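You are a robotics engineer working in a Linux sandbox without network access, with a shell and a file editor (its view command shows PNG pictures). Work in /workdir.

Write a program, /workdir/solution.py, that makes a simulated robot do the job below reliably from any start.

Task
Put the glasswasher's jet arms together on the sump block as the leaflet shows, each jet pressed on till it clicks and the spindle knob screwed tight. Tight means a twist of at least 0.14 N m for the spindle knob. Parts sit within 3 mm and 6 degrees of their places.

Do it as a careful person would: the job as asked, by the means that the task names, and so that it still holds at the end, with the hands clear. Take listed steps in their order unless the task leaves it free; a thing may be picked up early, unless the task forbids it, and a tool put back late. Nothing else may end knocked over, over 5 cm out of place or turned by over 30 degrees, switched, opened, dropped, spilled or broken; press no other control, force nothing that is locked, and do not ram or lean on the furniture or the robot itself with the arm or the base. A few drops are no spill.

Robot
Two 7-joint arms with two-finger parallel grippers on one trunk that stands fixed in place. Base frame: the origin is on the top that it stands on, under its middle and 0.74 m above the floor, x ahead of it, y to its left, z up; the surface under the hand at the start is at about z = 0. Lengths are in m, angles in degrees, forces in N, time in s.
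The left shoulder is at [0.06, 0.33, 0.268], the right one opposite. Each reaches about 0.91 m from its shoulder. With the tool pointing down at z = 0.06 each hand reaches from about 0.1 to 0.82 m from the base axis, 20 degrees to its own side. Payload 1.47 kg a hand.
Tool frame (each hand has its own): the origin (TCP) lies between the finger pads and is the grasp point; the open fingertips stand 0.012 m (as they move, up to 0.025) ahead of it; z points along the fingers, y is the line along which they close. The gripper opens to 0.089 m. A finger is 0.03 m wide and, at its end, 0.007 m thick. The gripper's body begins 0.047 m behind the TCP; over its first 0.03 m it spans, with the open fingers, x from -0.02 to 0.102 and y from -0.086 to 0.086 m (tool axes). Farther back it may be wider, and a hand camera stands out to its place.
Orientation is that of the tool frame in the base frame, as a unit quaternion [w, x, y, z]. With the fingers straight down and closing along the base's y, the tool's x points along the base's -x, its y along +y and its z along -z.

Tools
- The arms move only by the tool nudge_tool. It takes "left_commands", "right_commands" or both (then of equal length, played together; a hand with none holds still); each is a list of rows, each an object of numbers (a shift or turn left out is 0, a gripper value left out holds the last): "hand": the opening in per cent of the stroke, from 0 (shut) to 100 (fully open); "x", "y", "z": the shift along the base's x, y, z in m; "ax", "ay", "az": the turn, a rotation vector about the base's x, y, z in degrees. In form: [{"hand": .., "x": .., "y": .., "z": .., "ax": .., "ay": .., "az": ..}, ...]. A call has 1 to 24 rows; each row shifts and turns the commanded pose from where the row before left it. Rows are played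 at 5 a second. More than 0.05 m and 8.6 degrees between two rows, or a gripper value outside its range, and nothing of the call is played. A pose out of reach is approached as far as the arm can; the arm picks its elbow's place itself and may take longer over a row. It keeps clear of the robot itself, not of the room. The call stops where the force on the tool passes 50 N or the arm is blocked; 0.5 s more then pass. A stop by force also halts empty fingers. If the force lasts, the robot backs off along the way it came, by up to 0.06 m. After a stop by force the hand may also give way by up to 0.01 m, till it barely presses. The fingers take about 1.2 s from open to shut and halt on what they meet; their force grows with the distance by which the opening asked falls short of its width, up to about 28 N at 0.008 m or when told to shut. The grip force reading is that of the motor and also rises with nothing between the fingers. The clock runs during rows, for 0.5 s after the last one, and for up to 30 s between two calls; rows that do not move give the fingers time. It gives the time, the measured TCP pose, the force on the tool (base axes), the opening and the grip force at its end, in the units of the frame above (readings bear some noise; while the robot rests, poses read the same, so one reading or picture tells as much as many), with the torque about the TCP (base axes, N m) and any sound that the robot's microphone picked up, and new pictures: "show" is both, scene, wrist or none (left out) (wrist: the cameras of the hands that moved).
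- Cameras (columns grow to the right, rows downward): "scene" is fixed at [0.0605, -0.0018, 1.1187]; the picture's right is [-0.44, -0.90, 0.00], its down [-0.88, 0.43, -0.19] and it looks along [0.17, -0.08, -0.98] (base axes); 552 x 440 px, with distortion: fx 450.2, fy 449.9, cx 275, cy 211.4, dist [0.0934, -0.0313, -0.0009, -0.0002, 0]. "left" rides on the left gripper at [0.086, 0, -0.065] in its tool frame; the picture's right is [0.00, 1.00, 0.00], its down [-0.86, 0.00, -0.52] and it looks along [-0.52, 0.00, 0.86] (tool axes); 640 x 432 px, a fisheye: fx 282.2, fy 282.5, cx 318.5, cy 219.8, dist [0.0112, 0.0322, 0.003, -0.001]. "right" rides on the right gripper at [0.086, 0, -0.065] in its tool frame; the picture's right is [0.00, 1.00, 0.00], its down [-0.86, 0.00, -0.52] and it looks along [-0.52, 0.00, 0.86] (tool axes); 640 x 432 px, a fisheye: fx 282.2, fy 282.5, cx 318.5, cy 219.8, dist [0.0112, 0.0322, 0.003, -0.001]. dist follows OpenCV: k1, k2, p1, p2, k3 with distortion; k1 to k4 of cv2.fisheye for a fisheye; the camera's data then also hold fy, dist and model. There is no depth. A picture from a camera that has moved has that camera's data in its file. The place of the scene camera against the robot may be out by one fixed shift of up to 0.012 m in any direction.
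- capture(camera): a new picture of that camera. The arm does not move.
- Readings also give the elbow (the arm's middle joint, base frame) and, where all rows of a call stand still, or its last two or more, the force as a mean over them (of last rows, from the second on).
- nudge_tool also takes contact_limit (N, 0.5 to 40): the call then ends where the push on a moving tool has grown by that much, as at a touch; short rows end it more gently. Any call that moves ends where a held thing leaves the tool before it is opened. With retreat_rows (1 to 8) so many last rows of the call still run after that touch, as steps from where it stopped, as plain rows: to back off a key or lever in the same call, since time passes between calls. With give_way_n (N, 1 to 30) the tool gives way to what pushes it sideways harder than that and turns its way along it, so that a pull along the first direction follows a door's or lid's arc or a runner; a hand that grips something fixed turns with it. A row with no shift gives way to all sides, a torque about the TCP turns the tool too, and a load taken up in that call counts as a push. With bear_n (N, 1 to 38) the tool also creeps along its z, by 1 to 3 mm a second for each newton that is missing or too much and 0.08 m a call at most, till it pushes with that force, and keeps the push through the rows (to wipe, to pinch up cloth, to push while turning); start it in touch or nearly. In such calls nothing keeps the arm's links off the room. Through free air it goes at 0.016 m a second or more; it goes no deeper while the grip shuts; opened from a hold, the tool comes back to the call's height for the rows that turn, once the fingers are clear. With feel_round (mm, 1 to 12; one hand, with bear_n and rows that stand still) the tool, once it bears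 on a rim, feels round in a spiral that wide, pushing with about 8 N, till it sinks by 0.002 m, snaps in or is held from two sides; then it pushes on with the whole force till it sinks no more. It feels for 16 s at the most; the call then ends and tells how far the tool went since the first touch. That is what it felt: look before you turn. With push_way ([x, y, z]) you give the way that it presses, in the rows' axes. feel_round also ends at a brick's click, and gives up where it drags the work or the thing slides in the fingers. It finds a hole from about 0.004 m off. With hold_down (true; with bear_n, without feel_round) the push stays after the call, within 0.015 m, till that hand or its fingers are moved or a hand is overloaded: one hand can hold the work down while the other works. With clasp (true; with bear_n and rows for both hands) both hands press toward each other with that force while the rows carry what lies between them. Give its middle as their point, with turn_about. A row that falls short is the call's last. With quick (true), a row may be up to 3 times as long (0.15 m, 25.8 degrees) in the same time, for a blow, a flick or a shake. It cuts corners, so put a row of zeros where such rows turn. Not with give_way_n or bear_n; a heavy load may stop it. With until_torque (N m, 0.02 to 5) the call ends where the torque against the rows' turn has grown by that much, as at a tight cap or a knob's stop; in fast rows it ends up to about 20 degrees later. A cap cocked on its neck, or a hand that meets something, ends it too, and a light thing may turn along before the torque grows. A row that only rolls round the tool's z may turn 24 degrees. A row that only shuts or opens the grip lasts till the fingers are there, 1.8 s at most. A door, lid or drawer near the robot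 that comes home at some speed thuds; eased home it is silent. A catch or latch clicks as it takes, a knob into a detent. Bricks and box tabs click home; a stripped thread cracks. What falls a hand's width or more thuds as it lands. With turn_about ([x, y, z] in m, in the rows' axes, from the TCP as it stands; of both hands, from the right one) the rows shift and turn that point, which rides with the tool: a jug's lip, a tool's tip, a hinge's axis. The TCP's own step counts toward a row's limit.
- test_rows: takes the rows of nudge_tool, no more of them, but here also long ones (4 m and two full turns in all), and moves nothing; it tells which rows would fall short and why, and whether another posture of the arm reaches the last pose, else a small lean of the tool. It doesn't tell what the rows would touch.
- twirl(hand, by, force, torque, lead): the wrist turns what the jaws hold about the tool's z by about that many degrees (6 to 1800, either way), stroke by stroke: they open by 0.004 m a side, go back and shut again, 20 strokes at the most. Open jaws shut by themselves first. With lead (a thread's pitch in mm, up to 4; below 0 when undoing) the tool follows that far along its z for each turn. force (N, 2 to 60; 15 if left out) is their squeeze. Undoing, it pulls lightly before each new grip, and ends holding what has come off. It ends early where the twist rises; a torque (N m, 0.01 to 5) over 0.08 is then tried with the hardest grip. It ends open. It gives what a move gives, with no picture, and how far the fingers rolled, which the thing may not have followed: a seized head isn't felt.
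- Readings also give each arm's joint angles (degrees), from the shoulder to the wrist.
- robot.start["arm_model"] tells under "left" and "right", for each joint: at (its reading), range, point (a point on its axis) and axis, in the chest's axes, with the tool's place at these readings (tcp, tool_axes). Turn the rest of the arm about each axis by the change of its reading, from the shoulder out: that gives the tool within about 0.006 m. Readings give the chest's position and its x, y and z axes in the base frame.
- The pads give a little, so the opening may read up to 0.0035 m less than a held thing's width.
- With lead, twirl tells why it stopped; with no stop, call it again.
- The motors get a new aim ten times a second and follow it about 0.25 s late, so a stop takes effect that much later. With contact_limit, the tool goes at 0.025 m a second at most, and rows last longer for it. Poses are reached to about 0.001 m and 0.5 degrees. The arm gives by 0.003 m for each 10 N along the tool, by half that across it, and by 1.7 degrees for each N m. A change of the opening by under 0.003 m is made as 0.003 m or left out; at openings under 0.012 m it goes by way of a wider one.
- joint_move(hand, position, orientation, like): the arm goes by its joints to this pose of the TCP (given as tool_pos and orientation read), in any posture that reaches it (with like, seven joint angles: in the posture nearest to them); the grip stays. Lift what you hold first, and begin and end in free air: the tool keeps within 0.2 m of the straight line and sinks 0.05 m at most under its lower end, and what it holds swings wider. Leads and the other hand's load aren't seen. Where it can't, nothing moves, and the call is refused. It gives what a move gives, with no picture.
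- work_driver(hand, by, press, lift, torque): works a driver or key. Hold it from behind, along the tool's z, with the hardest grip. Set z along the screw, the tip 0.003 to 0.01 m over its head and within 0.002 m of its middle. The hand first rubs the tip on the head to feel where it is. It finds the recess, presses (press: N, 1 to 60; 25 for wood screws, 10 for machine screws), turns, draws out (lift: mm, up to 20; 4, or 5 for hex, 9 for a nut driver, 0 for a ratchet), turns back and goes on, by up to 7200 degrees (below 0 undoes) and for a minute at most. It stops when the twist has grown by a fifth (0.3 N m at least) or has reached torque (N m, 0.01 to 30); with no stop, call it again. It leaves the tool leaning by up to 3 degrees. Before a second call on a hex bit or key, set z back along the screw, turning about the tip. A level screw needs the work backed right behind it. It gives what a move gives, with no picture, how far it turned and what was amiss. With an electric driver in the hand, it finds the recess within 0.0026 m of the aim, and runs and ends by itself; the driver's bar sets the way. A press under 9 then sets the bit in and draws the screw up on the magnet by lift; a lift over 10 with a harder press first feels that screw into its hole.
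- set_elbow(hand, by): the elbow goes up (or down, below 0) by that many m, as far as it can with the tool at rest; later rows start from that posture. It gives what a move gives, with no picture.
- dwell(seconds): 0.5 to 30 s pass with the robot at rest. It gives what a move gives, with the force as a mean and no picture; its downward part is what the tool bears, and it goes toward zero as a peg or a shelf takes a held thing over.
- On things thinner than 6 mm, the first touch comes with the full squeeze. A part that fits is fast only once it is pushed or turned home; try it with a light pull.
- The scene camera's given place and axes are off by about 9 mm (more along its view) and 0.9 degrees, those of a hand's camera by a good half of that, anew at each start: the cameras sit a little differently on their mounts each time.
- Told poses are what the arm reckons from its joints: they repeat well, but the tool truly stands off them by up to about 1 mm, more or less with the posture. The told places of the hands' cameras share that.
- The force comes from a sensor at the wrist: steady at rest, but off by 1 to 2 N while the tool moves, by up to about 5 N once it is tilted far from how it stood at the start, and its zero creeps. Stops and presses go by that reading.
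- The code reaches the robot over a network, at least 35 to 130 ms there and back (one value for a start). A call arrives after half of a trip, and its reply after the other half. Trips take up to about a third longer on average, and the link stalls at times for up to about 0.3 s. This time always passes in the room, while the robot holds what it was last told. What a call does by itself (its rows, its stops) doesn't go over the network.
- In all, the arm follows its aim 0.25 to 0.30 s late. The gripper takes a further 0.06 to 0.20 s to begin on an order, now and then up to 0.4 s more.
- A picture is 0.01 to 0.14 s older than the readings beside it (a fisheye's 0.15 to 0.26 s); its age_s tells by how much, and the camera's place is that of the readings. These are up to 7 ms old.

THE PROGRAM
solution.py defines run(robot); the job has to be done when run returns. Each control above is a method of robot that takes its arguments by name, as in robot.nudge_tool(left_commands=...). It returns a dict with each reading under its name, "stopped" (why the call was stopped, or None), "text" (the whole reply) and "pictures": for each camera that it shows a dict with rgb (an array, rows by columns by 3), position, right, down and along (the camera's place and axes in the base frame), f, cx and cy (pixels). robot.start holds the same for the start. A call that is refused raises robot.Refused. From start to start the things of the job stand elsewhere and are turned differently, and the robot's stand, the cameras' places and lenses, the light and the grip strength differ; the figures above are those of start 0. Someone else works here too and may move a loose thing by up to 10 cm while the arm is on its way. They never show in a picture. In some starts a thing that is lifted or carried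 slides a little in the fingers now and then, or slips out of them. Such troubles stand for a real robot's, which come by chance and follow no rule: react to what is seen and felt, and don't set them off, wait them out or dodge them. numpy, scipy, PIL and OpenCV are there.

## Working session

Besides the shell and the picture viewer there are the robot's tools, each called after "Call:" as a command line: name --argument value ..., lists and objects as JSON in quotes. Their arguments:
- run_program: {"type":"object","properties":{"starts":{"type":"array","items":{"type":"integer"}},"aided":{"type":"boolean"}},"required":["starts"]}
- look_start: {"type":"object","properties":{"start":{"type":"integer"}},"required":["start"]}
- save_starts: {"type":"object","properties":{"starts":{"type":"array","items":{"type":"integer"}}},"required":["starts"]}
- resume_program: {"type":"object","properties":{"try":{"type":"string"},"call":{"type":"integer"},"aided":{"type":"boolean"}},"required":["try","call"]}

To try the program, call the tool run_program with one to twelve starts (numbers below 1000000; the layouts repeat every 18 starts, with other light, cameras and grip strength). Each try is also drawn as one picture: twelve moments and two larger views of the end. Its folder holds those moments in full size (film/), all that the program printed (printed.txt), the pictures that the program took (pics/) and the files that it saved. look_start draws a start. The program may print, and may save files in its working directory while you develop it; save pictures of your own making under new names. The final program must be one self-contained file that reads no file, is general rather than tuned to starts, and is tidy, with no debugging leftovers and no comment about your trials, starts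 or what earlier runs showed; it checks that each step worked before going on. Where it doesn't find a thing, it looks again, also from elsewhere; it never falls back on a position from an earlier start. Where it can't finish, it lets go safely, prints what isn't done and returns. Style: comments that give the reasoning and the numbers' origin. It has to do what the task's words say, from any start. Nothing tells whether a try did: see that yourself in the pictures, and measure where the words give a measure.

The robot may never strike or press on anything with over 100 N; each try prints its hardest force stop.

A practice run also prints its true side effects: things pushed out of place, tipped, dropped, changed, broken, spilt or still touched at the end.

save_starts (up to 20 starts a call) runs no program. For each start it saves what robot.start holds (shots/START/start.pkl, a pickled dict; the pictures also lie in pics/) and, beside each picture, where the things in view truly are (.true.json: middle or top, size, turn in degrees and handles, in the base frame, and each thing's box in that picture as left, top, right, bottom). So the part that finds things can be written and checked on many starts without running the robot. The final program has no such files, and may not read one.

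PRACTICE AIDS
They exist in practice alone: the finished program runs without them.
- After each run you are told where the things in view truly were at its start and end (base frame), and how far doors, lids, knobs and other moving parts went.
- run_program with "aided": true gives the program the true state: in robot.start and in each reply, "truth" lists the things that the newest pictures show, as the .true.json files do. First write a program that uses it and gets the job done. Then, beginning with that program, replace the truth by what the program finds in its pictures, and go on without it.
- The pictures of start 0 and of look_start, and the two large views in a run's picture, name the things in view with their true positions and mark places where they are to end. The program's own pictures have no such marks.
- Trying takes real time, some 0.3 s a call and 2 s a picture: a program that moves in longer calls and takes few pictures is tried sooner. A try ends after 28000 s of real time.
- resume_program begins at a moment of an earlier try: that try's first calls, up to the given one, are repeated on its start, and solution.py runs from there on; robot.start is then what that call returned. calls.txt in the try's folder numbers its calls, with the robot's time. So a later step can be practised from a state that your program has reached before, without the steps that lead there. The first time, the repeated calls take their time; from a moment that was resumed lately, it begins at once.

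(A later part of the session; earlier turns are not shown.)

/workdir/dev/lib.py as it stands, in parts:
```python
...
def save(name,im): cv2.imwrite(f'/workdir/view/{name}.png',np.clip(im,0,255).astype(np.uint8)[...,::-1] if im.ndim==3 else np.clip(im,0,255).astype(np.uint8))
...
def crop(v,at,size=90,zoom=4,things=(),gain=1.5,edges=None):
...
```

View /workdir/runs/056_start158/film.png

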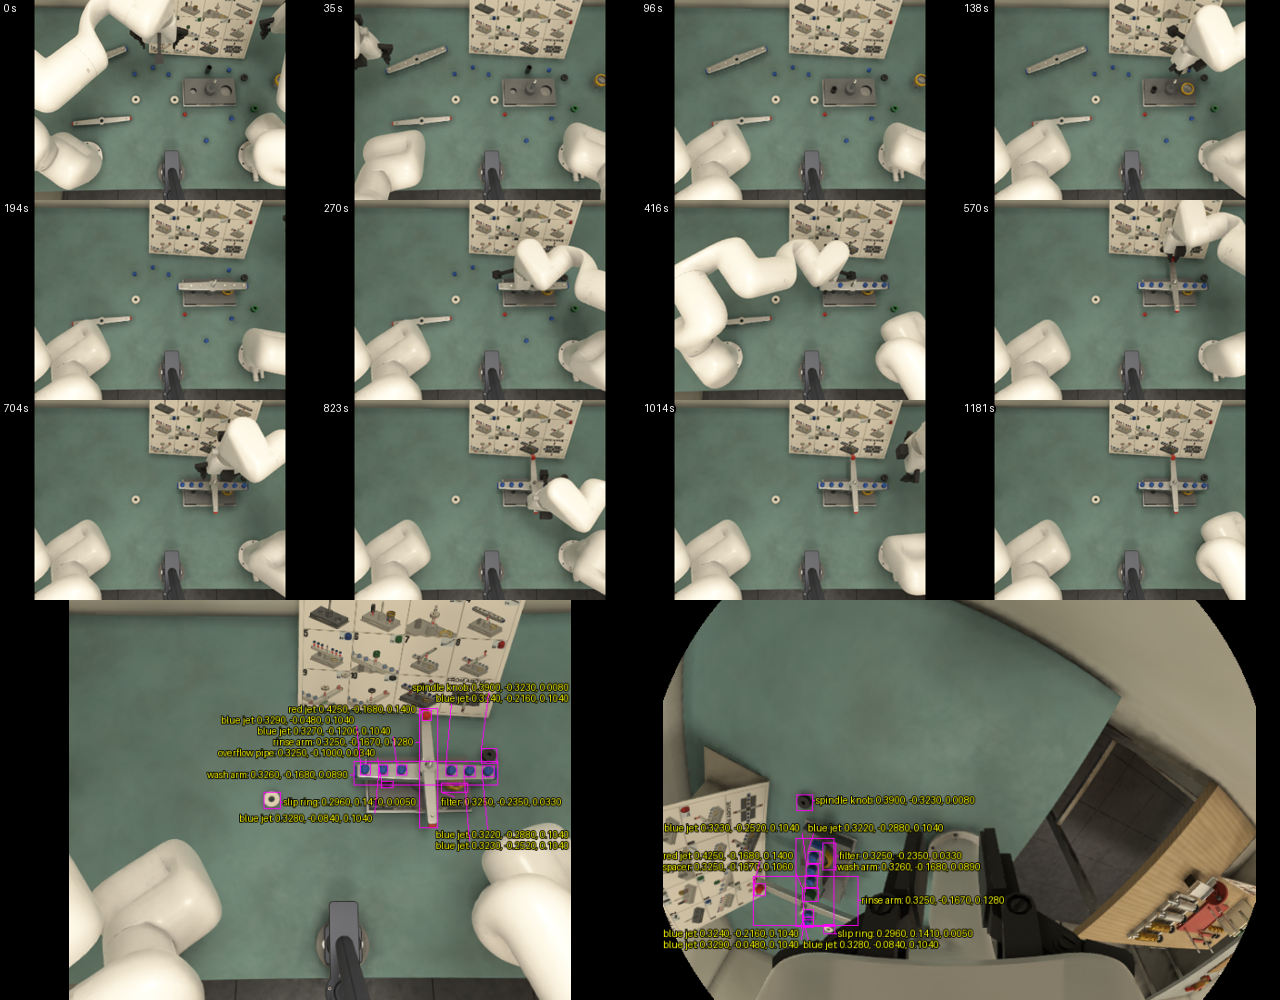

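View /workdir/runs/056_start157/film.png

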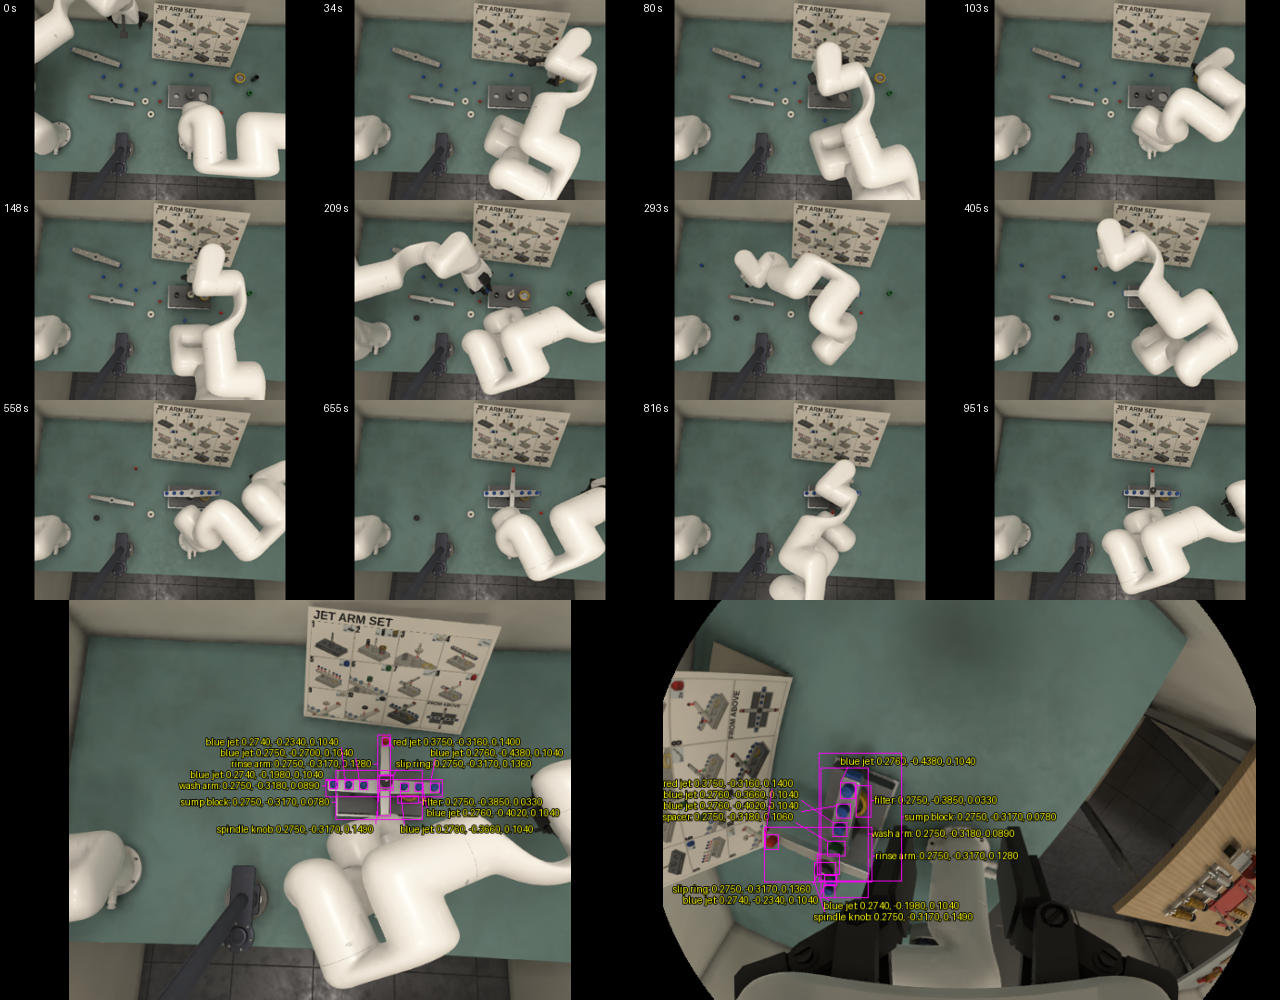

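```bash
cd /workdir; ls runs/056_start158 runs/056_start158/pics | head -30; ls runs/056_start158/pics | wc -l; head -5 runs/056_start158/calls.txt; cat src/j_job.py
```

```text
runs/056_start158:
calls.txt
film
film.png
pics
printed.txt
solution.py

runs/056_start158/pics:
000_left.json
000_left.png
000_right.json
000_right.png
000_scene.json
000_scene.png
006_left.json
006_left.png
011_left.json
011_left.png
016_left.json
016_left.png
021_left.json
021_left.png
026_left.json
026_left.png
032_right.json
032_right.png
037_right.json
037_right.png
042_right.json
260
1 3.9 s joint_move
2 6.0 s joint_move
3 6.8 s nudge_tool
4 7.7 s nudge_tool
5 7.8 s capture
# ------------------------------------------------------------------------------------- the job

# Where each hand looks from, 0.28 m up: x, y and the way its camera faces. Together they show all
# that the hands can reach. The second round looks past whatever hid a part from the first.
LOOKOUTS = (
    {"left": ((0.35, 0.25, 90), (0.45, 0.10, 0), (0.42, 0.22, 180), (0.30, 0.05, 180), (0.33, 0.05, -90)),
     "right": ((0.33, -0.45, -90), (0.42, -0.20, 0), (0.33, -0.30, 90), (0.30, -0.15, 180),
               (0.42, -0.42, 180))},
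    {"left": ((0.40, 0.35, 135), (0.45, 0.28, 45), (0.20, 0.08, -135), (0.45, 0.00, -135)),
     "right": ((0.42, -0.40, -45), (0.20, -0.55, -135), (0.20, -0.08, 135), (0.45, -0.30, 135))})

ATTEMPTS = 6


class Job:
    def __init__(self, robot):
        self.robot = robot
        self.hands = [Hand(robot, side) for side in ("left", "right")]
        self.scene = Scene(self.hands)

    # -- getting about

    def route(self, hand, posture, obstacles):
        """Postures that lead to this one clear of the obstacles, or None."""
        arm, obstacles = hand.arm, obstacles[obstacles[:, 2] > 0.1]
        boxes = np.vstack([gripper_boxes(hand.width)] + ([load_box(hand.load)] if hand.load else []))

        def room(joints):
            return min(clearance(obstacles, *arm.forward(joints)[:2], boxes),
                       arm_clearance(obstacles, arm, joints))

        def havens(joints):
            """Postures with the same roll in which the wrist has room: drawn in, or out in front."""
            return [[np.r_[joints[0], inner, joints[6]]], [np.r_[joints[0] / 2, joints[1:]]],
                    [np.r_[0, inner, joints[6]]]]

        inner = arm.solve(vec(arm.shoulder[:2] + (0.27, 0), 0.33), pointing_down(180))[1:6]
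        start, least = hand.joints, min(0.02, room(hand.joints) - 0.002, room(posture) - 0.002)
        if room(posture) < 0.002:
            return None
        detours = (a + b for a, b in product([[]] + havens(start), [[]] + havens(posture)))
        for vias in sorted(detours, key=len):
            legs = list(zip([start] + vias, vias + [posture]))
            if all(room(joints) >= least for a, b in legs for joints in np.linspace(a, b, 14)):
                # A swing has to keep near the straight line, so a long one is made in parts.
                return [joints for a, b in legs
                        for joints in np.linspace(a, b, 2 + int(abs(a[0] - b[0]) / 1.2))[1:]]
        return None

    def swing(self, hand, posture, obstacles):
        if np.abs(hand.joints - posture).max() < 0.02:
            return True
        route = [posture] if obstacles is None else self.route(hand, posture, obstacles)
        return route is not None and all(hand.swing(joints) for joints in route)

    def travel(self, hand, posture):
        """Parks the other arm and goes to a posture at travel height; tells whether it got there."""
        scene, idle = self.scene, self.scene.other(hand)
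        # Before the first look nothing is known, but nothing on the bench is as high as the hands.
        if scene.fixed is None:
            return self.swing(idle, scene.parked[idle], None) and self.swing(hand, posture, None)
        self.swing(idle, scene.parked[idle], scene.obstacles(idle))
        return self.swing(hand, posture, scene.obstacles(hand))

    def go_over(self, ways):
        """Travels to the first of the approaches that the robot accepts, and gives it."""
        refused = []
        for way in ways:
            # Where the robot has refused a pose, one within 5 cm and 25 degrees needs more room.
            if any(way.hand is other.hand and apart(way.pos, other.pos) < 0.05
                   and np.trace(way.rot.T @ other.rot) > 2.8 and way.room < other.room + 0.0008
                   for other in refused):
                continue
            if self.travel(way.hand, way.posture):
                if not way.hand.load:
                    way.hand.set_opening(way.opening)
                if way.hand.reaches((way.pos, way.rot)):
                    return way
            refused.append(way)
            if len(refused) == 8:
                break
        return None

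    def rise(self, hand):
        """Draws a hand back along its own axis to travel height."""
        posture = posture_over(hand.arm, *hand.aim)
        if hand.pos[2] < TRAVEL_HEIGHTS[-1] - 0.005:
            top = hand.arm.forward(posture)[0] if posture is not None else vec(hand.pos[:2], 0.25)
            hand.try_move(top)

    # -- looking

    def look_round(self, lookouts):
        """Pictures from the lookouts. The first round also calibrates each hand's camera."""
        views, first = [], self.scene.fixed is None
        for hand in self.hands:
            own = []
            for (x, y, yaw), opening in zip(lookouts[hand.side], (1, 0.55, 0.25, 1, 1)):
                posture = hand.arm.solve(vec(x, y, 0.28), pointing_down(yaw))
                if posture is not None and self.travel(hand, posture):
                    hand.set_opening(STROKE * (opening if first else 1))
                    own.append(hand.look())
            if first:
                hand.mount = calibrate(own)
                for view in own:
                    view.set_mount(hand.mount)
            views += own
        return views

    def survey(self):
        """Finds the block and all the loose parts, looking again from elsewhere if need be."""
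        scene, views = self.scene, []
        for lookouts in LOOKOUTS:
            views += self.look_round(lookouts)
            found = scene.find_all(views)
            if found and not scene.missing():
                return
        if not found:
            raise Trouble("the sump block or the leaflet is not to be seen")

    def check_load(self, hand, view):
        """Measures how the load sits between the fingers; gives the picture of what lies beyond."""
        held, axes = hand.held(), turn("z", yaw_of(hand.rot))
        turns = (0, 0, 0) if isinstance(held.kind, Round) else (0, 0.5, 2)
        seen, worth = fit_thing([view], held, (0.002, 0.0004, 0, *turns), axes=axes)
        slid, rival = fit_thing([view], held, (0.002, 0.0004, 0.002, *turns),
                                ((0, 0.005, 0.001), (2, 0.006, 0.001)), axes)
        # One picture tells the height too poorly to fit a part by, so one that has slid is taken anew.
        if rival > max(1.9 * worth, 0.4):
            hand.hold(slid)
            raise Trouble(f"the {held.kind.name} has slid in the fingers")
        if max(worth, rival) < 0.3:
            raise Trouble(f"the {held.kind.name} sits askew in the fingers")
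        hand.hold(seen)
        return view.past([seen])

    def measure_block(self, view, edges=edges_of, span=0.006):
        turns = 1 if edges is edges_of else 0
        return fit_thing([view.past(view.screens + self.scene.fitted())], self.scene.block,
                         (0.002, 0.002, 0, 0, 0, turns), span and ((0, span, 0.001), (1, span, 0.001)),
                         edges=edges)

    def measure_arm(self, step, view, swing):
        """Measures how a mounted arm is turned, which it does freely; gives the arm as it stands."""
        scene, seat = self.scene, self.scene.seat(step)
        arm, worth = fit_thing([view.past(view.screens + scene.fitted(step))], seat,
                               (0.001, 0.002, 0, 0, 0, 3), axes=seat.rot,
                               search=((1, 0.003, 0.001), (5, swing, swing / 12)))
        if worth < 0.3:
            raise Trouble(f"the {step.kind.name} is not where it was")
        scene.turned[step] += wrap(arm.yaw - seat.yaw)
        return arm

    def check_block(self, view):
        """Makes sure from travel height that the block still stands where it stood."""
        block, worth = self.measure_block(view, span=0)
        if worth < 0.2:
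            raise Trouble("the block is not where it was")
        self.scene.note_yaw(block.yaw)

    def shows_seated(self, view, step):
        turns = 0 if isinstance(step.kind, Round) else 2
        return fit_thing([view.past(self.scene.fitted())], self.scene.seat(step),
                         (0.001, 0.001, 0.001, 0, 0, turns), ((0, 0.003, 0.001), (1, 0.003, 0.001)))[1] > 0.3

    # -- taking and leaving

    def pick(self, part, way):
        """Takes a part, unless a close look calls for a new plan; tells whether it did."""
        hand, kind = way.hand, part.kind
        grip = 0 if part.fallen else kind.grip
        # With the fingertips 7 cm up nothing on the bench can touch them, even if it has moved.
        hand.move(way.back(0.07 - grip), way.rot)
        seen = find_again(hand.look(), part)
        if not seen:
            raise Trouble(f"the {kind.name} is not where it was")
        same = seen.rot[:, 2] @ part.rot[:, 2] > math.cos(math.radians(15))
        spin = turn("z", wrap(seen.yaw - part.yaw, 180 if isinstance(kind, JetArm) else 360))
        way.pos, way.rot = seen.pos + spin @ (way.pos - part.pos), spin @ way.rot
        part.pos, part.rot = seen.pos, seen.rot
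        hand.lean = round(lean_of(way.rot))
        if not same or not hand.reaches((way.pos, way.rot)):
            if same:
                self.scene.barred.add((part, hand, hand.lean))
            self.rise(hand)
            return False
        if not part.fallen:
            part.rot = turn("z", yaw_of(way.rot))       # its x is taken to run along the camera's view
        rise = surface(part)[:, 2].max() + 0.005 - grip
        # A rolled hand has to slide in along its fingers, since one of them goes under the part.
        hand.move(way.pos - rise * way.rot[:, 2] if abs(way.rot[2, 1]) > 0.1 else way.back(rise), way.rot)
        hand.straddle(way.pos, way.rot, kind)
        hand.set_opening(0)
        # The pads give, so a held thing reads up to 3.5 mm narrower; a fallen one may also turn.
        width = girth(part, hand.pos, hand.rot)
        if not (width / 3 if part.fallen else width - 0.005) < hand.width < width + 0.003:
            hand.set_opening(max(way.opening, hand.width + 0.006))
            raise Trouble(f"the fingers did not close on the {kind.name} as they should")
        self.scene.loose.remove(part)
        hand.hold(part)
        hand.load.pos[1] -= hand.load.middle[1]     # the jaws centre it
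        self.rise(hand)
        return True

    def let_go(self, hand):
        part, hand.load = hand.held(), None
        hand.set_opening(hand.width + 0.011)
        return part

    def set_down(self, hand, lean, holds):
        """Leaves the load where one of the `holds` can take it, or else where this hand can."""
        way = self.go_over(way for takers in (holds, [(hand, 0)]) if takers
                           for way in self.scene.ways_to_set_down(hand, lean, takers))
        if not way:
            raise Trouble(f"there is no free place for the {hand.load.kind.name}")
        # A load that has slid may hang lower than it is thought to.
        hand.move(way.back(0.025), way.rot)
        hand.move(way.pos + 0.018 * UP)
        hand.lower(0.020, 3, step=0.002)
        self.scene.loose.append(settled(self.let_go(hand)))
        self.rise(hand)

    def follow(self, plans, holds):
        """Follows the first plan that the robot accepts; gives the hand if that keeps the part."""
        for part, ways, landing in plans:
            way = self.go_over(ways)
            if way:
                if self.pick(part, way) and landing is not None:
                    self.set_down(way.hand, landing, holds)
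                return way.hand if way.hand.load else None
        raise Trouble("no hand can take the part")

    def fetch(self, step):
        """Takes a part for this step in such a way that it can be fitted; gives the hand."""
        holds = self.scene.holds_for(step)
        if not holds or not self.scene.parts(step.kind):
            raise Trouble(f"no {step.kind.name} is to be seen" if holds else "no hand reaches the seat")
        # A part that has landed upside down has to be turned three times.
        for _ in range(8):
            hand = self.follow(self.scene.plans_to_fetch(step, holds), holds)
            if hand:
                return hand
        raise Trouble(f"the {step.kind.name} does not come to stand where a hand can take it")

    # -- fitting

    def pose_for(self, hand, step, pos, yaw=None):
        """The tool's pose with the load's foot at a place, tilted as its step needs it."""
        tilt = self.scene.tilt(step)
        yaw = bearing(tilt.T @ hand.held().rot[:, 0]) if yaw is None else yaw
        return tool_pose(hand.load, pos, yaw, tilt)

    def bring(self, hand, step, pos, yaw=None):
        hand.move(*self.pose_for(hand, step, pos, yaw))

    def bring_near(self, hand, step, pos, offsets):
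        """Takes the load off a place by the first offset, ahead and to the left, that has room."""
        obstacles, boxes = self.scene.obstacles(hand), gripper_boxes(hand.width)
        for offset in offsets:
            pose = self.pose_for(hand, step, pos + turn("z", yaw_of(hand.rot)) @ vec(offset, 0))
            if clearance(obstacles, *pose, boxes) > 0.005 and hand.reaches(pose):
                return hand.move(*pose)
        return self.bring(hand, step, pos)

    def sink(self, hand, level):
        """Lowers the load till its foot is on `level`, feeling for the way where it catches."""
        start = hand.pos
        for _ in range(4):
            hand.lower(hand.held().pos[2] - level + 0.001, 4)
            if hand.held().pos[2] > level + 0.003:
                hand.play([{}] * 3, bear_n=10, feel_round=3, push_way=[0, 0, -1])
            # The hole is never that far from where it was seen: the load has slipped off instead.
            if apart(hand.pos, start) > 0.006:
                break
            if hand.held().pos[2] < level + 0.003:
                return
        raise Trouble(f"the {hand.load.kind.name} does not go in")

    def put_in_well(self, hand, step):
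        scene = self.scene
        self.check_block(self.check_load(hand, hand.look()))
        self.bring(hand, step, vec(scene.seat(step).pos[:2], step.entry + 0.02))
        block, worth = self.measure_block(self.check_load(hand, hand.look()))
        if worth > 0.25:
            scene.block = block
        self.bring(hand, step, vec(scene.seat(step).pos[:2], step.entry + 0.005))
        self.sink(hand, step.level)

    def slip_on_spindle(self, hand, step):
        scene, is_arm = self.scene, isinstance(step.kind, JetArm)
        # The load would hide the spindle, so it is first held ahead of it or, if long, beside it.
        self.bring_near(hand, step, vec(scene.block.pos[:2], step.entry + 0.02),
                        [(0.02, 0)] * (not is_arm) + [(0.02, 0.035), (0.02, -0.035)])
        block, worth = self.measure_block(self.check_load(hand, hand.look()), spindle_edges, 0.004)
        if worth < 0.4:
            raise Trouble("the spindle is not where it was")
        scene.block, yaw = block, hand.held().yaw
        if is_arm:
            yaw += wrap(scene.seat(step).yaw - yaw, 180)
        self.bring(hand, step, vec(block.pos[:2], step.entry + 0.005), yaw)
        self.sink(hand, step.release)
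        # The part has half a millimetre of play, so it tells the spindle's place better than a look.
        scene.block.pos = hand.held().pos * (1, 1, 0)

    def tighten(self, step):
        """Screws the knob down from the start of its thread."""
        scene = self.scene
        way = self.go_over(scene.ways_to_twirl(step))
        if not way:
            raise Trouble("no hand reaches the spindle knob")
        hand, halfway = way.hand, (step.level + step.release) / 2
        hand.move(way.back(0.06), way.rot)
        if fit_thing([hand.look()], standing(KNOB, vec(scene.block.pos[:2], halfway)),
                     (0.001, 0.001, 0.003, 0, 0, 0), ((2, 0.007, 0.001),))[1] < 0.35:
            scene.done.remove(step)
            raise Trouble("the spindle knob is not on the spindle")
        hand.move(way.back(0.02))
        for _ in range(6):
            # From 4 mm lower the pads hold the knob however far down it is, and in one call they
            # do not follow it down as far as the slip ring.
            hand.straddle(way.pos - 0.004 * UP, hand.aim[1], KNOB)
            # The job asks for 0.14 N m, and the wrist's reading is good to about 0.04. The thread
            # is M8, with 1.25 mm a turn, and takes about six turns.
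            if hand.twirl(torque=0.24, lead=1.25):
                break
        else:
            raise Trouble("the spindle knob does not get tight")
        # A jammed thread feels tight as well, so a touch on its top has to show that it is down.
        hand.move(way.back(0.022))
        hand.set_opening(0)
        hand.lower(0.02, 3, step=0.002)
        if hand.pos[2] - tip_lead(0) - KNOB.height > halfway:
            raise Trouble("the spindle knob has jammed on its thread")
        self.rise(hand)

    def find_nipple(self, hand, step):
        """Looks at the nipple from close by; gives the place where the jet's foot belongs."""
        scene = self.scene
        # Held over its neighbours and a little ahead, the jet hides nothing of the nipple.
        self.bring_near(hand, step, scene.seat(step).pos + 0.024 * UP, [(0.012, 0)])
        view = self.check_load(hand, hand.look())
        arm = find_crescent(view, self.measure_arm(step.arm, view, 3), step.x)
        near, worth = fit_thing([view.past(view.screens + scene.fitted(step.arm) + [scene.spindle()])], arm,
                                (0.0005, 0.001, 0, 0, 0, 0), axes=arm.rot,
                                edges=lambda thing, view: nipple_edges(thing, step.x, view))
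        return (near if worth > 0.35 else arm).carry(vec(step.x, 0, arm.kind.height))

    def press_on(self, hand, step):
        """Puts a jet over its nipple and presses as hard as the grip bears."""
        view = self.check_load(hand, hand.look())
        self.check_block(view)
        self.measure_arm(step.arm, view, 15)
        # Across the arm a picture is exact; along it, it may miss by as much as the socket allows.
        for along in (0, 0.0015, -0.0015):
            foot = self.find_nipple(hand, step) + along * self.scene.seat(step).rot[:, 0]
            self.bring(hand, step, foot + 0.020 * UP)
            self.bring(hand, step, foot + 0.009 * UP)
            depth = hand.held().pos[2] - step.release
            # At about 24 N the jet would slide between the pads.
            snapped, sunk = hand.press_home(depth + 0.002, 16)
            if snapped:
                self.scene.clicked.append(step)
            # Over the nipple it ends within 2 mm of its seat; on top of it, 5 mm or more.
            if snapped or abs(depth - sunk) < 0.003:
                return
            hand.move(vec(hand.aim[0][:2], hand.aim[0][2] + sunk + 0.011))
        raise Trouble(f"the {step.kind.name} does not go over its nipple")

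    def tamp(self, step):
        """Presses a jet that sits on its nipple home with the shut fingertips."""
        scene = self.scene
        way = self.go_over(scene.ways_to_tamp(step))
        if not way:
            raise Trouble(f"no hand reaches the {step.kind.name}")
        hand, planned = way.hand, scene.seat(step)
        self.measure_arm(step.arm, hand.look(), 15)
        over = way.pos + (step.level - step.release + 0.008) * UP
        for _ in range(3):
            hand.move(over + 0.02 * UP + scene.seat(step).pos - planned.pos, way.rot)
            jet, worth = fit_thing([hand.look()], scene.seat(step), (0.002, 0.002, 0.001, 0, 0, 0),
                                   ((0, 0.004, 0.001), (1, 0.004, 0.001)))
            if worth < 0.35:
                scene.done.remove(step)
                raise Trouble(f"the {step.kind.name} has come off its nipple")
            hand.set_opening(0)
            hand.move(over + (jet.pos - planned.pos) * (1, 1, 0))
            # Clicks take up to about 30 N, and at 45 N the robot counts its arm as blocked.
            if hand.press_home(step.level - step.release + 0.010, 38)[0]:
                scene.clicked.append(step)
                return self.rise(hand)
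            hand.move(hand.aim[0] + 0.025 * UP)
            hand.set_opening(way.opening)
        raise Trouble(f"the {step.kind.name} does not click")

    def clear_ahead(self, step):
        """Before an arm goes on, moves the parts that it would hang over."""
        for part in self.scene.in_the_way(step) if isinstance(step.kind, JetArm) else ():
            holds = self.scene.holds_for([later for later in STEPS if later.kind is part.kind][-1])
            for _ in range(3):
                if holds and part in self.scene.loose:
                    self.follow(self.scene.plans_to_shift(part), holds)

    def put_on(self, hand, step):
        way = self.go_over(self.scene.ways_to_seat(step, hand, hand.load))
        if not way:
            raise HeldUp(f"the {step.kind.name} cannot be brought to its seat")
        if step.arm:
            self.press_on(hand, step)
        elif step.kind in WELLS:
            self.put_in_well(hand, step)
        else:
            self.slip_on_spindle(hand, step)

    def place(self, step):
        scene = self.scene
        self.clear_ahead(step)
        hand = self.fetch(step)
        try:
            self.put_on(hand, step)
        except HeldUp:
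            scene.barred.add((step, hand, hand.lean))
            raise
        self.let_go(hand)
        hand.try_move(hand.aim[0] + 0.06 * way_out(hand.rot))
        # What counts for a jet is its click, and the knob is looked at when it is tightened.
        seated = step.arm or step.kind is KNOB or self.shows_seated(hand.look(), step)
        self.rise(hand)
        if not (seated or self.shows_seated(hand.look(), step)):
            raise Trouble(f"the {step.kind.name} has not stayed on its seat")
        scene.done.append(step)

    def fit(self, step):
        if step not in self.scene.done:
            self.place(step)
        if step.kind is KNOB:
            self.tighten(step)
        elif step.arm and step not in self.scene.clicked:
            self.tamp(step)

    def square(self, step):
        """Turns a mounted arm back to its place by closing the fingers on one end."""
        scene = self.scene
        # The outermost jets are 3 mm off their places once the arm is 1.4 degrees off its own.
        for allowed in (0.5, 0.7, 0.9, 1.1, 1.3):
            way = self.go_over(scene.ways_to_straddle(step))
            if not way:
                raise Trouble(f"no hand reaches the {step.kind.name}")
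            hand = way.hand
            view = hand.look()
            self.check_block(view)
            off = wrap(self.measure_arm(step, view, 15).yaw - scene.block.yaw - step.yaw, 180)
            if abs(off) < allowed:
                return
            hand.move(way.back(0.04), way.rot)
            arm = self.measure_arm(step, hand.look(), 3)
            arm.rot = turn("z", -off) @ arm.rot
            pos = way.pos - arm.local(way.pos)[1] * arm.rot[:, 1]
            hand.move(pos + 0.035 * UP)
            if hand.try_move(pos, contact_limit=4):
                hand.set_opening(0)
                hand.set_opening(way.opening)
                scene.turned[step] -= off
            self.rise(hand)
        raise Trouble(f"the {step.kind.name} does not stay in its place")

    # -- the whole

    def free_hands(self):
        for hand in self.hands:
            self.rise(hand)
            if hand.load:
                self.set_down(hand, hand.lean, [])

    def insist(self, action, step):
        """Tries a step again after trouble, each time with empty hands and a fresh look round."""
        for attempt in range(ATTEMPTS):
            try:
                if attempt or not self.scene.block:
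                    self.free_hands()
                    self.survey()
                action(step)
                return True
            except (Trouble, self.robot.Refused) as trouble:
                print(f"Trouble: {trouble}.")
        return False

    def retire(self):
        """Leaves both hands empty and folded away."""
        try:
            self.free_hands()
        except Trouble as trouble:
            print(f"Trouble: {trouble}.")
        for hand in self.hands if self.scene.block else ():
            self.swing(hand, self.scene.parked[hand], self.scene.obstacles(hand))

    def carry_out(self):
        tasks = [(self.fit, step) for step in STEPS] + [(self.square, WASH), (self.square, RINSE)]
        while tasks and self.insist(*tasks[0]):
            del tasks[0]
        self.retire()
        left = ", ".join(f"{action.__name__} the {step.kind.name}" for action, step in tasks)
        print(f"Not done: {left}." if tasks else "The jet arms are put together.")


def run(robot):
    Job(robot).carry_out()
```

```bash
cd /workdir && awk '$2>560 && $2<900' runs/056_start158/calls.txt | awk '{printf "%s:%s:%s ", $1,$2,substr($4,1,3)} END{print ""}' | fold -w 200 | head -40; ls runs/056_start158/pics/*.png | sed 's/.*\///' | awk -F_ '$1>480' | tr '\n' ' '; cat src/g_hand.py | sed -n 1,260p
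```

```text
472:560.4:nud 473:560.5:cap 474:561.6:nud 475:562.5:nud 476:563.3:nud 477:566.8:nud 478:567.6:nud 479:568.5:nud 480:569.3:nud 481:570.1:nud 482:571.0:nud 483:572.0:nud 484:573.1:nud 485:574.3:nud 486:
578.2:joi 487:579.0:nud 488:579.2:tes 489:581.0:nud 490:581.8:nud 491:581.9:cap 492:582.2:tes 493:583.2:nud 494:584.7:nud 495:586.1:nud 496:588.3:nud 497:592.2:joi 498:592.4:tes 499:593.2:nud 500:593.
3:cap 501:593.6:tes 502:595.6:nud 503:596.5:nud 504:596.6:cap 505:597.6:nud 506:598.4:nud 507:599.2:nud 508:601.9:nud 509:602.8:nud 510:603.6:nud 511:604.4:nud 512:605.3:nud 513:606.1:nud 514:607.0:nu
d 515:607.8:nud 516:609.9:nud 517:611.0:nud 518:612.4:nud 519:613.4:joi 520:614.3:nud 521:614.4:tes 522:615.2:nud 523:615.4:cap 524:616.7:nud 525:617.6:nud 526:617.7:cap 527:619.2:nud 528:620.0:nud 52
9:620.9:nud 530:624.3:nud 531:625.1:nud 532:626.0:nud 533:626.8:nud 534:627.6:nud 535:629.1:nud 536:629.9:nud 537:630.8:nud 538:630.9:cap 539:632.4:nud 540:633.2:nud 541:634.1:nud 542:637.5:nud 543:63
8.4:nud 544:639.2:nud 545:640.0:nud 546:640.9:nud 547:642.1:nud 548:643.0:nud 549:643.8:nud 550:643.9:cap 551:645.4:nud 552:646.2:nud 553:647.1:nud 554:650.5:nud 555:651.4:nud 556:652.2:nud 557:653.0:
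nud 558:653.9:nud 559:655.5:nud 560:656.7:nud 561:658.8:joi 562:660.8:joi 563:663.9:joi 564:665.6:nud 565:666.4:nud 566:666.5:cap 567:668.8:joi 568:669.7:nud 569:670.5:nud 570:670.6:cap 571:674.7:joi 
572:675.5:nud 573:676.4:nud 574:676.5:cap 575:678.1:joi 576:679.0:nud 577:679.8:nud 578:679.9:cap 579:682.5:joi 580:683.3:nud 581:684.2:nud 582:684.3:cap 583:686.5:joi 584:688.6:joi 585:691.8:joi 586:
693.5:nud 587:694.3:nud 588:694.4:cap 589:699.4:joi 590:700.2:nud 591:701.1:nud 592:701.2:cap 593:703.3:joi 594:704.2:nud 595:705.0:nud 596:705.1:cap 597:707.0:joi 598:707.8:nud 599:708.7:nud 600:708.
8:cap 601:713.4:joi 602:715.1:nud 603:715.2:tes 604:716.0:nud 605:716.1:cap 606:717.5:nud 607:718.3:nud 608:718.4:cap 609:719.7:nud 610:720.8:nud 611:721.6:nud 612:725.0:nud 613:725.9:nud 614:726.7:nu
d 615:727.5:nud 616:728.4:nud 617:729.4:nud 618:730.8:nud 619:731.7:nud 620:732.5:nud 621:732.6:cap 622:734.1:nud 623:735.0:nud 624:735.8:nud 625:739.2:nud 626:740.1:nud 627:740.9:nud 628:741.8:nud 62
9:742.6:nud 630:743.5:nud 631:744.3:nud 632:745.5:nud 633:746.4:nud 634:747.2:nud 635:747.3:cap 636:748.6:nud 637:749.5:nud 638:750.3:nud 639:753.7:nud 640:754.7:nud 641:755.5:nud 642:756.4:nud 643:75
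7.2:nud 644:758.4:nud 645:759.7:nud 646:761.7:joi 647:763.7:joi 648:766.0:joi 649:766.9:nud 650:767.8:nud 651:767.9:cap 652:770.2:joi 653:771.1:nud 654:771.9:nud 655:772.0:cap 656:776.1:joi 657:777.1:
nud 658:777.9:nud 659:778.0:cap 660:779.7:joi 661:780.5:nud 662:781.4:nud 663:781.5:cap 664:784.0:joi 665:784.9:nud 666:785.7:nud 667:785.8:cap 668:788.2:joi 669:790.3:joi 670:793.4:joi 671:795.2:nud 
672:796.1:nud 673:796.2:cap 674:801.1:joi 675:802.0:nud 676:802.8:nud 677:802.9:cap 678:805.1:joi 679:805.9:nud 680:806.8:nud 681:806.9:cap 682:808.9:joi 683:809.7:nud 684:810.6:nud 685:810.7:cap 686:
815.5:joi 687:817.3:nud 688:817.4:tes 689:818.3:nud 690:818.4:cap 691:819.7:nud 692:820.6:nud 693:820.7:cap 694:822.2:nud 695:823.0:nud 696:823.8:nud 697:827.3:nud 698:828.2:nud 699:829.1:nud 700:829.
9:nud 701:830.8:nud 702:832.2:nud 703:833.0:nud 704:834.1:nud 705:834.2:cap 706:835.5:nud 707:836.3:nud 708:837.2:nud 709:840.6:nud 710:841.5:nud 711:842.3:nud 712:843.1:nud 713:844.0:nud 714:844.8:nu
d 715:845.6:nud 716:846.5:nud 717:847.9:nud 718:848.8:nud 719:849.6:nud 720:849.7:cap 721:851.2:nud 722:852.1:nud 723:852.9:nud 724:856.4:nud 725:857.2:nud 726:858.0:nud 727:858.9:nud 728:859.7:nud 72
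9:860.7:nud 730:862.1:nud 731:863.4:nud 732:865.6:joi 733:867.6:joi 734:869.9:joi 735:870.8:nud 736:871.6:nud 737:871.7:cap 738:874.0:joi 739:874.9:nud 740:875.7:nud 741:875.8:cap 742:880.0:joi 743:88
0.8:nud 744:881.6:nud 745:881.8:cap 746:883.4:joi 747:884.2:nud 748:885.1:nud 749:885.2:cap 750:887.7:joi 751:888.6:nud 752:889.4:nud 753:889.5:cap 754:891.9:joi 755:894.2:joi 756:897.2:joi 757:898.9:
nud 758:899.7:nud 759:899.8:cap 
1001_right.png 1007_right.png 1010_right.png 1024_right.png 1036_right.png 489_left.png 495_left.png 505_right.png 514_right.png 518_right.png 537_right.png 546_right.png 550_right.png 570_right.png 573_right.png 585_right.png 598_right.png 614_left.png 619_left.png 623_left.png 627_left.png 631_left.png 637_right.png 641_right.png 646_right.png 650_right.png 655_right.png 658_right.png 671_right.png 686_right.png 702_left.png 706_left.png 710_left.png 715_left.png 719_left.png 725_right.png 729_right.png 733_right.png 737_right.png 742_right.png 745_right.png 758_right.png 773_right.png 791_left.png 795_left.png 799_left.png 803_left.png 807_left.png 813_right.png 817_right.png 821_right.png 826_right.png 831_right.png 834_right.png 850_right.png 862_right.png 882_left.png 886_left.png 890_left.png 894_left.png 898_left.png 904_right.png 909_right.png 913_right.png 917_right.png 922_right.png 925_right.png 938_right.png 950_right.png 967_left.png 971_left.png 975_left.png 979_left.png 983_left.png 989_right.png 993_right.png 997_right.png # ------------------------------------------------------------------------------------- hands

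class Kinematics:
    """One arm's joints, from the model that the robot gives at the start."""

    def __init__(self, start, side):
        model = start["arm_model"][side]
        axes, origin = np.array(start["chest axes"], float).T, np.array(start["chest position"])
        self.at = np.radians(model["at"])
        # Near the end of the wrist's roll, or with the wrist straight, the arm swings its elbow.
        limits = np.array(model["range"]) + np.outer([4, 4, 4, 3, 4, 4, 18], (1, -1))
        limits[[2, 4]], limits[5, 0] = ((-30, 30), (-100, 100)), 15
        self.low, self.high = np.radians(limits).T
        self.points = np.array(model["point"]) @ axes.T + origin
        self.axes = unit(np.array(model["axis"]) @ axes.T)
        self.tcp = axes @ model["tcp"] + origin
        self.tool = Rotation.from_matrix(axes @ np.array(model["tool_axes"]).T).as_matrix()
        self.shoulder = self.points[1]

    def forward(self, joints):
        """The tool's place and axes, and each joint's point and axis."""
        rot, shift, points, axes = np.eye(3), np.zeros(3), [], []
        turns = Rotation.from_rotvec(self.axes * (joints - self.at)[:, None]).as_matrix()
        for point, axis, turned in zip(self.points, self.axes, turns):
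            points.append(rot @ point + shift)
            axes.append(rot @ axis)
            rot = rot @ turned
            shift = points[-1] - rot @ point
        return rot @ self.tcp + shift, rot @ self.tool, np.array(points), np.array(axes)

    def drift(self, joints):
        """How far the tool is pushed sideways for each mm that a push from below lifts it.

        It is the joints that give. Taken as equal springs they overstate the drift by about half.
        """
        tcp, _, points, axes = self.forward(joints)
        slopes = np.cross(axes, tcp - points)
        give = slopes.T @ slopes[:, 2]
        return 0.65 * vec(give[:2], 0) / give[2]

    def solve(self, pos, rot):
        """Joint angles for a pose, with the elbow above the arm as its own control likes it."""
        joints = np.radians([0.0, -20, 0, 130, 0, 65, 0])
        swing = bearing(pos - self.shoulder) - bearing(self.forward(joints)[0] - self.shoulder)
        joints[0] = math.radians(wrap(swing)) * np.sign(self.axes[0, 2])
        _, tool, _, axes = self.forward(joints)
        joints[6] = np.clip(Rotation.from_matrix(rot @ tool.T).as_rotvec() @ axes[6], -3, 3)
        ease = vec(1, 1, 0.3, 1, 1, 1, 1)       # the third joint is the one that swings the elbow
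        for _ in range(30):
            tcp, tool, points, axes = self.forward(joints)
            miss = np.r_[pos - tcp, 0.2 * Rotation.from_matrix(rot @ tool.T).as_rotvec()]
            if np.linalg.norm(miss) < 2e-4:
                return joints if (joints > self.low).all() and (joints < self.high).all() else None
            slopes = np.vstack([np.cross(axes, tcp - points).T, 0.2 * axes.T]) * ease
            step = ease * (slopes.T @ np.linalg.solve(slopes @ slopes.T + 1e-4 * np.eye(6), miss))
            joints = joints + step * min(1, 0.3 / np.abs(step).max())
        return None


class Hand:
    """An arm with its gripper and camera."""

    def __init__(self, robot, side):
        self.robot, self.side = robot, side
        self.arm = Kinematics(robot.start, side)
        self.mount = np.zeros(6)
        self.load = None        # what it holds, as a Thing in the tool frame
        self.lean = 0           # the lean with which it took that
        self.girth = 0.0        # the opening at which it holds that
        self.heard = ""
        self.note(robot.start)
        self.aim = self.pos, self.rot       # the commanded pose, to which rows are added

    def note(self, reply):
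        self.reply = reply
        self.pos = np.array(reply[self.side + "_tool_pos"])
        w, x, y, z = reply[self.side + "_orientation"]
        self.rot = Rotation.from_quat([x, y, z, w]).as_matrix()
        self.width = reply[self.side + "_width"]
        self.force = np.array(reply[self.side + "_contact_force"])
        self.joints = np.radians(reply[self.side + "_joint angles"])
        self.heard += str(reply.get("heard", ""))
        return reply

    def check_grip(self):
        if self.load and self.width < self.girth - 0.003:
            name, self.girth = self.load.kind.name, self.width
            # On a thing the grip reads 20 N or more; fingers that are still closing read next to none.
            if self.width > 0.003 and self.reply[self.side + "_grasp_force"] > 10:
                raise Trouble(f"the {name} has slid in the fingers")
            self.load = None
            raise Trouble(f"the {name} is no longer between the fingers")

    def play(self, rows, **options):
        """Plays rows; tells whether they ran to their end."""
        for first in range(0, len(rows), 24):
            commands = {self.side + "_commands": rows[first:first + 24]}
            reply = self.note(self.robot.nudge_tool(**commands, **options))
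            stopped = reply["stopped"] or "out of reach" in reply["text"]
            if stopped or "bear_n" in options:
                self.aim = self.pos, self.rot
            self.check_grip()
            if stopped:
                return False
        return True

    def rows(self, *poses, step=0.04):
        """Rows in straight lines through the poses, within the limits of 0.05 m and 8.6 degrees."""
        rows, here = [], self.aim
        for pos, rot in poses:
            shift = pos - here[0]
            spin = Rotation.from_matrix(rot @ here[1].T).as_rotvec(degrees=True)
            count = math.ceil(max(np.linalg.norm(shift) / step, np.linalg.norm(spin) / 8, 1e-6))
            rows += [dict(zip(("x", "y", "z", "ax", "ay", "az"),
                              (vec(shift, spin) / count).tolist()))] * count
            here = pos, rot
        return rows

    def reaches(self, *poses):
        """Whether the robot itself would follow straight lines through the poses."""
        rows = self.rows(*poses)[:24]
        return "fall short" not in self.robot.test_rows(**{self.side + "_commands": rows})["text"]

    def try_move(self, pos, rot=None, step=0.04, **options):
        pose = pos, self.aim[1] if rot is None else rot
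        rows = self.rows(pose, step=step)
        self.aim = pose
        return self.play(rows, **options)

    def move(self, pos, rot=None):
        if not self.try_move(pos, rot) and np.linalg.norm(self.pos - pos) > 0.003:
            raise HeldUp(f"the {self.side} hand was held up on its way")

    def straddle(self, pos, rot, kind):
        """Goes down with a finger on either side of a part."""
        if not self.try_move(pos, rot, contact_limit=5) and self.pos[2] > pos[2] + 0.002:
            raise Trouble(f"the fingers met something beside the {kind.name}")

    def lower(self, depth, force, step=0.04):
        """Goes straight down by `depth`, or till it meets that force."""
        return self.try_move(self.aim[0] - depth * UP, step=step, contact_limit=force)

    def press_home(self, depth, force):
        """Goes down by up to `depth` and presses till something snaps, or with that force.

        Gives whether it snapped, and how far under its first height it ended.
        """
        self.play([{}])
        top, idle, self.heard = self.pos[2], self.force[2], ""
        self.lower(depth, 3, step=0.0015)
        # Left to itself the arm would drift outward as it gives and drag the work along. So it
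        # goes in steps of 3 mm, about 4 N each, and aims as far inward as it is made to drift.
        start, drift = self.aim[0], self.arm.drift(self.joints)
        for push in np.arange(0.003, 0.04, 0.003):
            aim = start - push * UP
            if ("snap" in self.heard or self.force[2] - idle > force or top - self.pos[2] > depth + 0.005
                    or not self.try_move(aim - drift * (self.pos[2] - aim[2] - 0.001))):
                break
        # The arm is wound up like a spring, and would jump down if the fingers opened now.
        bottom = self.pos[2]
        self.try_move(vec(start[:2], bottom + 0.002))
        return "snap" in self.heard, top - bottom

    def twirl(self, torque, lead):
        """Screws on what stands between the fingers for a minute; tells whether it got that tight."""
        reply = self.note(self.robot.twirl(hand=self.side, by=1800, force=20, torque=torque, lead=lead))
        self.aim = self.pos, self.rot
        if self.width < 0.003:
            raise Trouble("there is nothing to turn between the fingers")
        return "torque asked" in str(reply["stopped"])

    def set_opening(self, width):
        self.play([{"hand": float(np.clip(100 * width / STROKE, 0, 100))}])

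    def swing(self, joints):
        """Goes to a posture by the joints; tells whether it got there."""
        pos, rot = self.arm.forward(joints)[:2]
        x, y, z, w = Rotation.from_matrix(rot).as_quat().tolist()
        try:
            stopped = self.note(self.robot.joint_move(
                hand=self.side, position=pos.tolist(), orientation=[w, x, y, z],
                like=np.degrees(joints).tolist()))["stopped"]
        except self.robot.Refused:
            return False
        self.aim = (self.pos, self.rot) if stopped else (pos, rot)
        self.check_grip()
        return not stopped

    def look(self):
        # A still row first, since the fisheye's picture is up to 0.26 s old.
        self.play([{}])
        picture = self.robot.capture(camera=self.side)["pictures"][self.side]
        return View(picture, self.pos, self.rot, self.width, self.mount)

    def held(self):
        """Its load in the base frame."""
        return Thing(self.load.kind, self.pos + self.rot @ self.load.pos, self.rot @ self.load.rot)

    def hold(self, thing):
        self.load, self.girth = thing.seen_from(self.pos, self.rot), self.width
```

```bash
cd /workdir && python - <<'E'
from PIL import Image, ImageDraw
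names=['514','518','537','546','550','570','573','585','598','655','658','671']
W=Image.new('RGB',(4*400,3*330))
for i,n in enumerate(names):
    im=Image.open(f'runs/056_start158/pics/{n}_right.png').crop((200,170,440,368)).resize((400,330),Image.LANCZOS)
    ImageDraw.Draw(im).text((4,4),n,fill=(255,255,0))
    W.paste(im,(400*(i%4),330*(i//4)))
W.save('/tmp/m.png')
E
```

```text
(no output)
```

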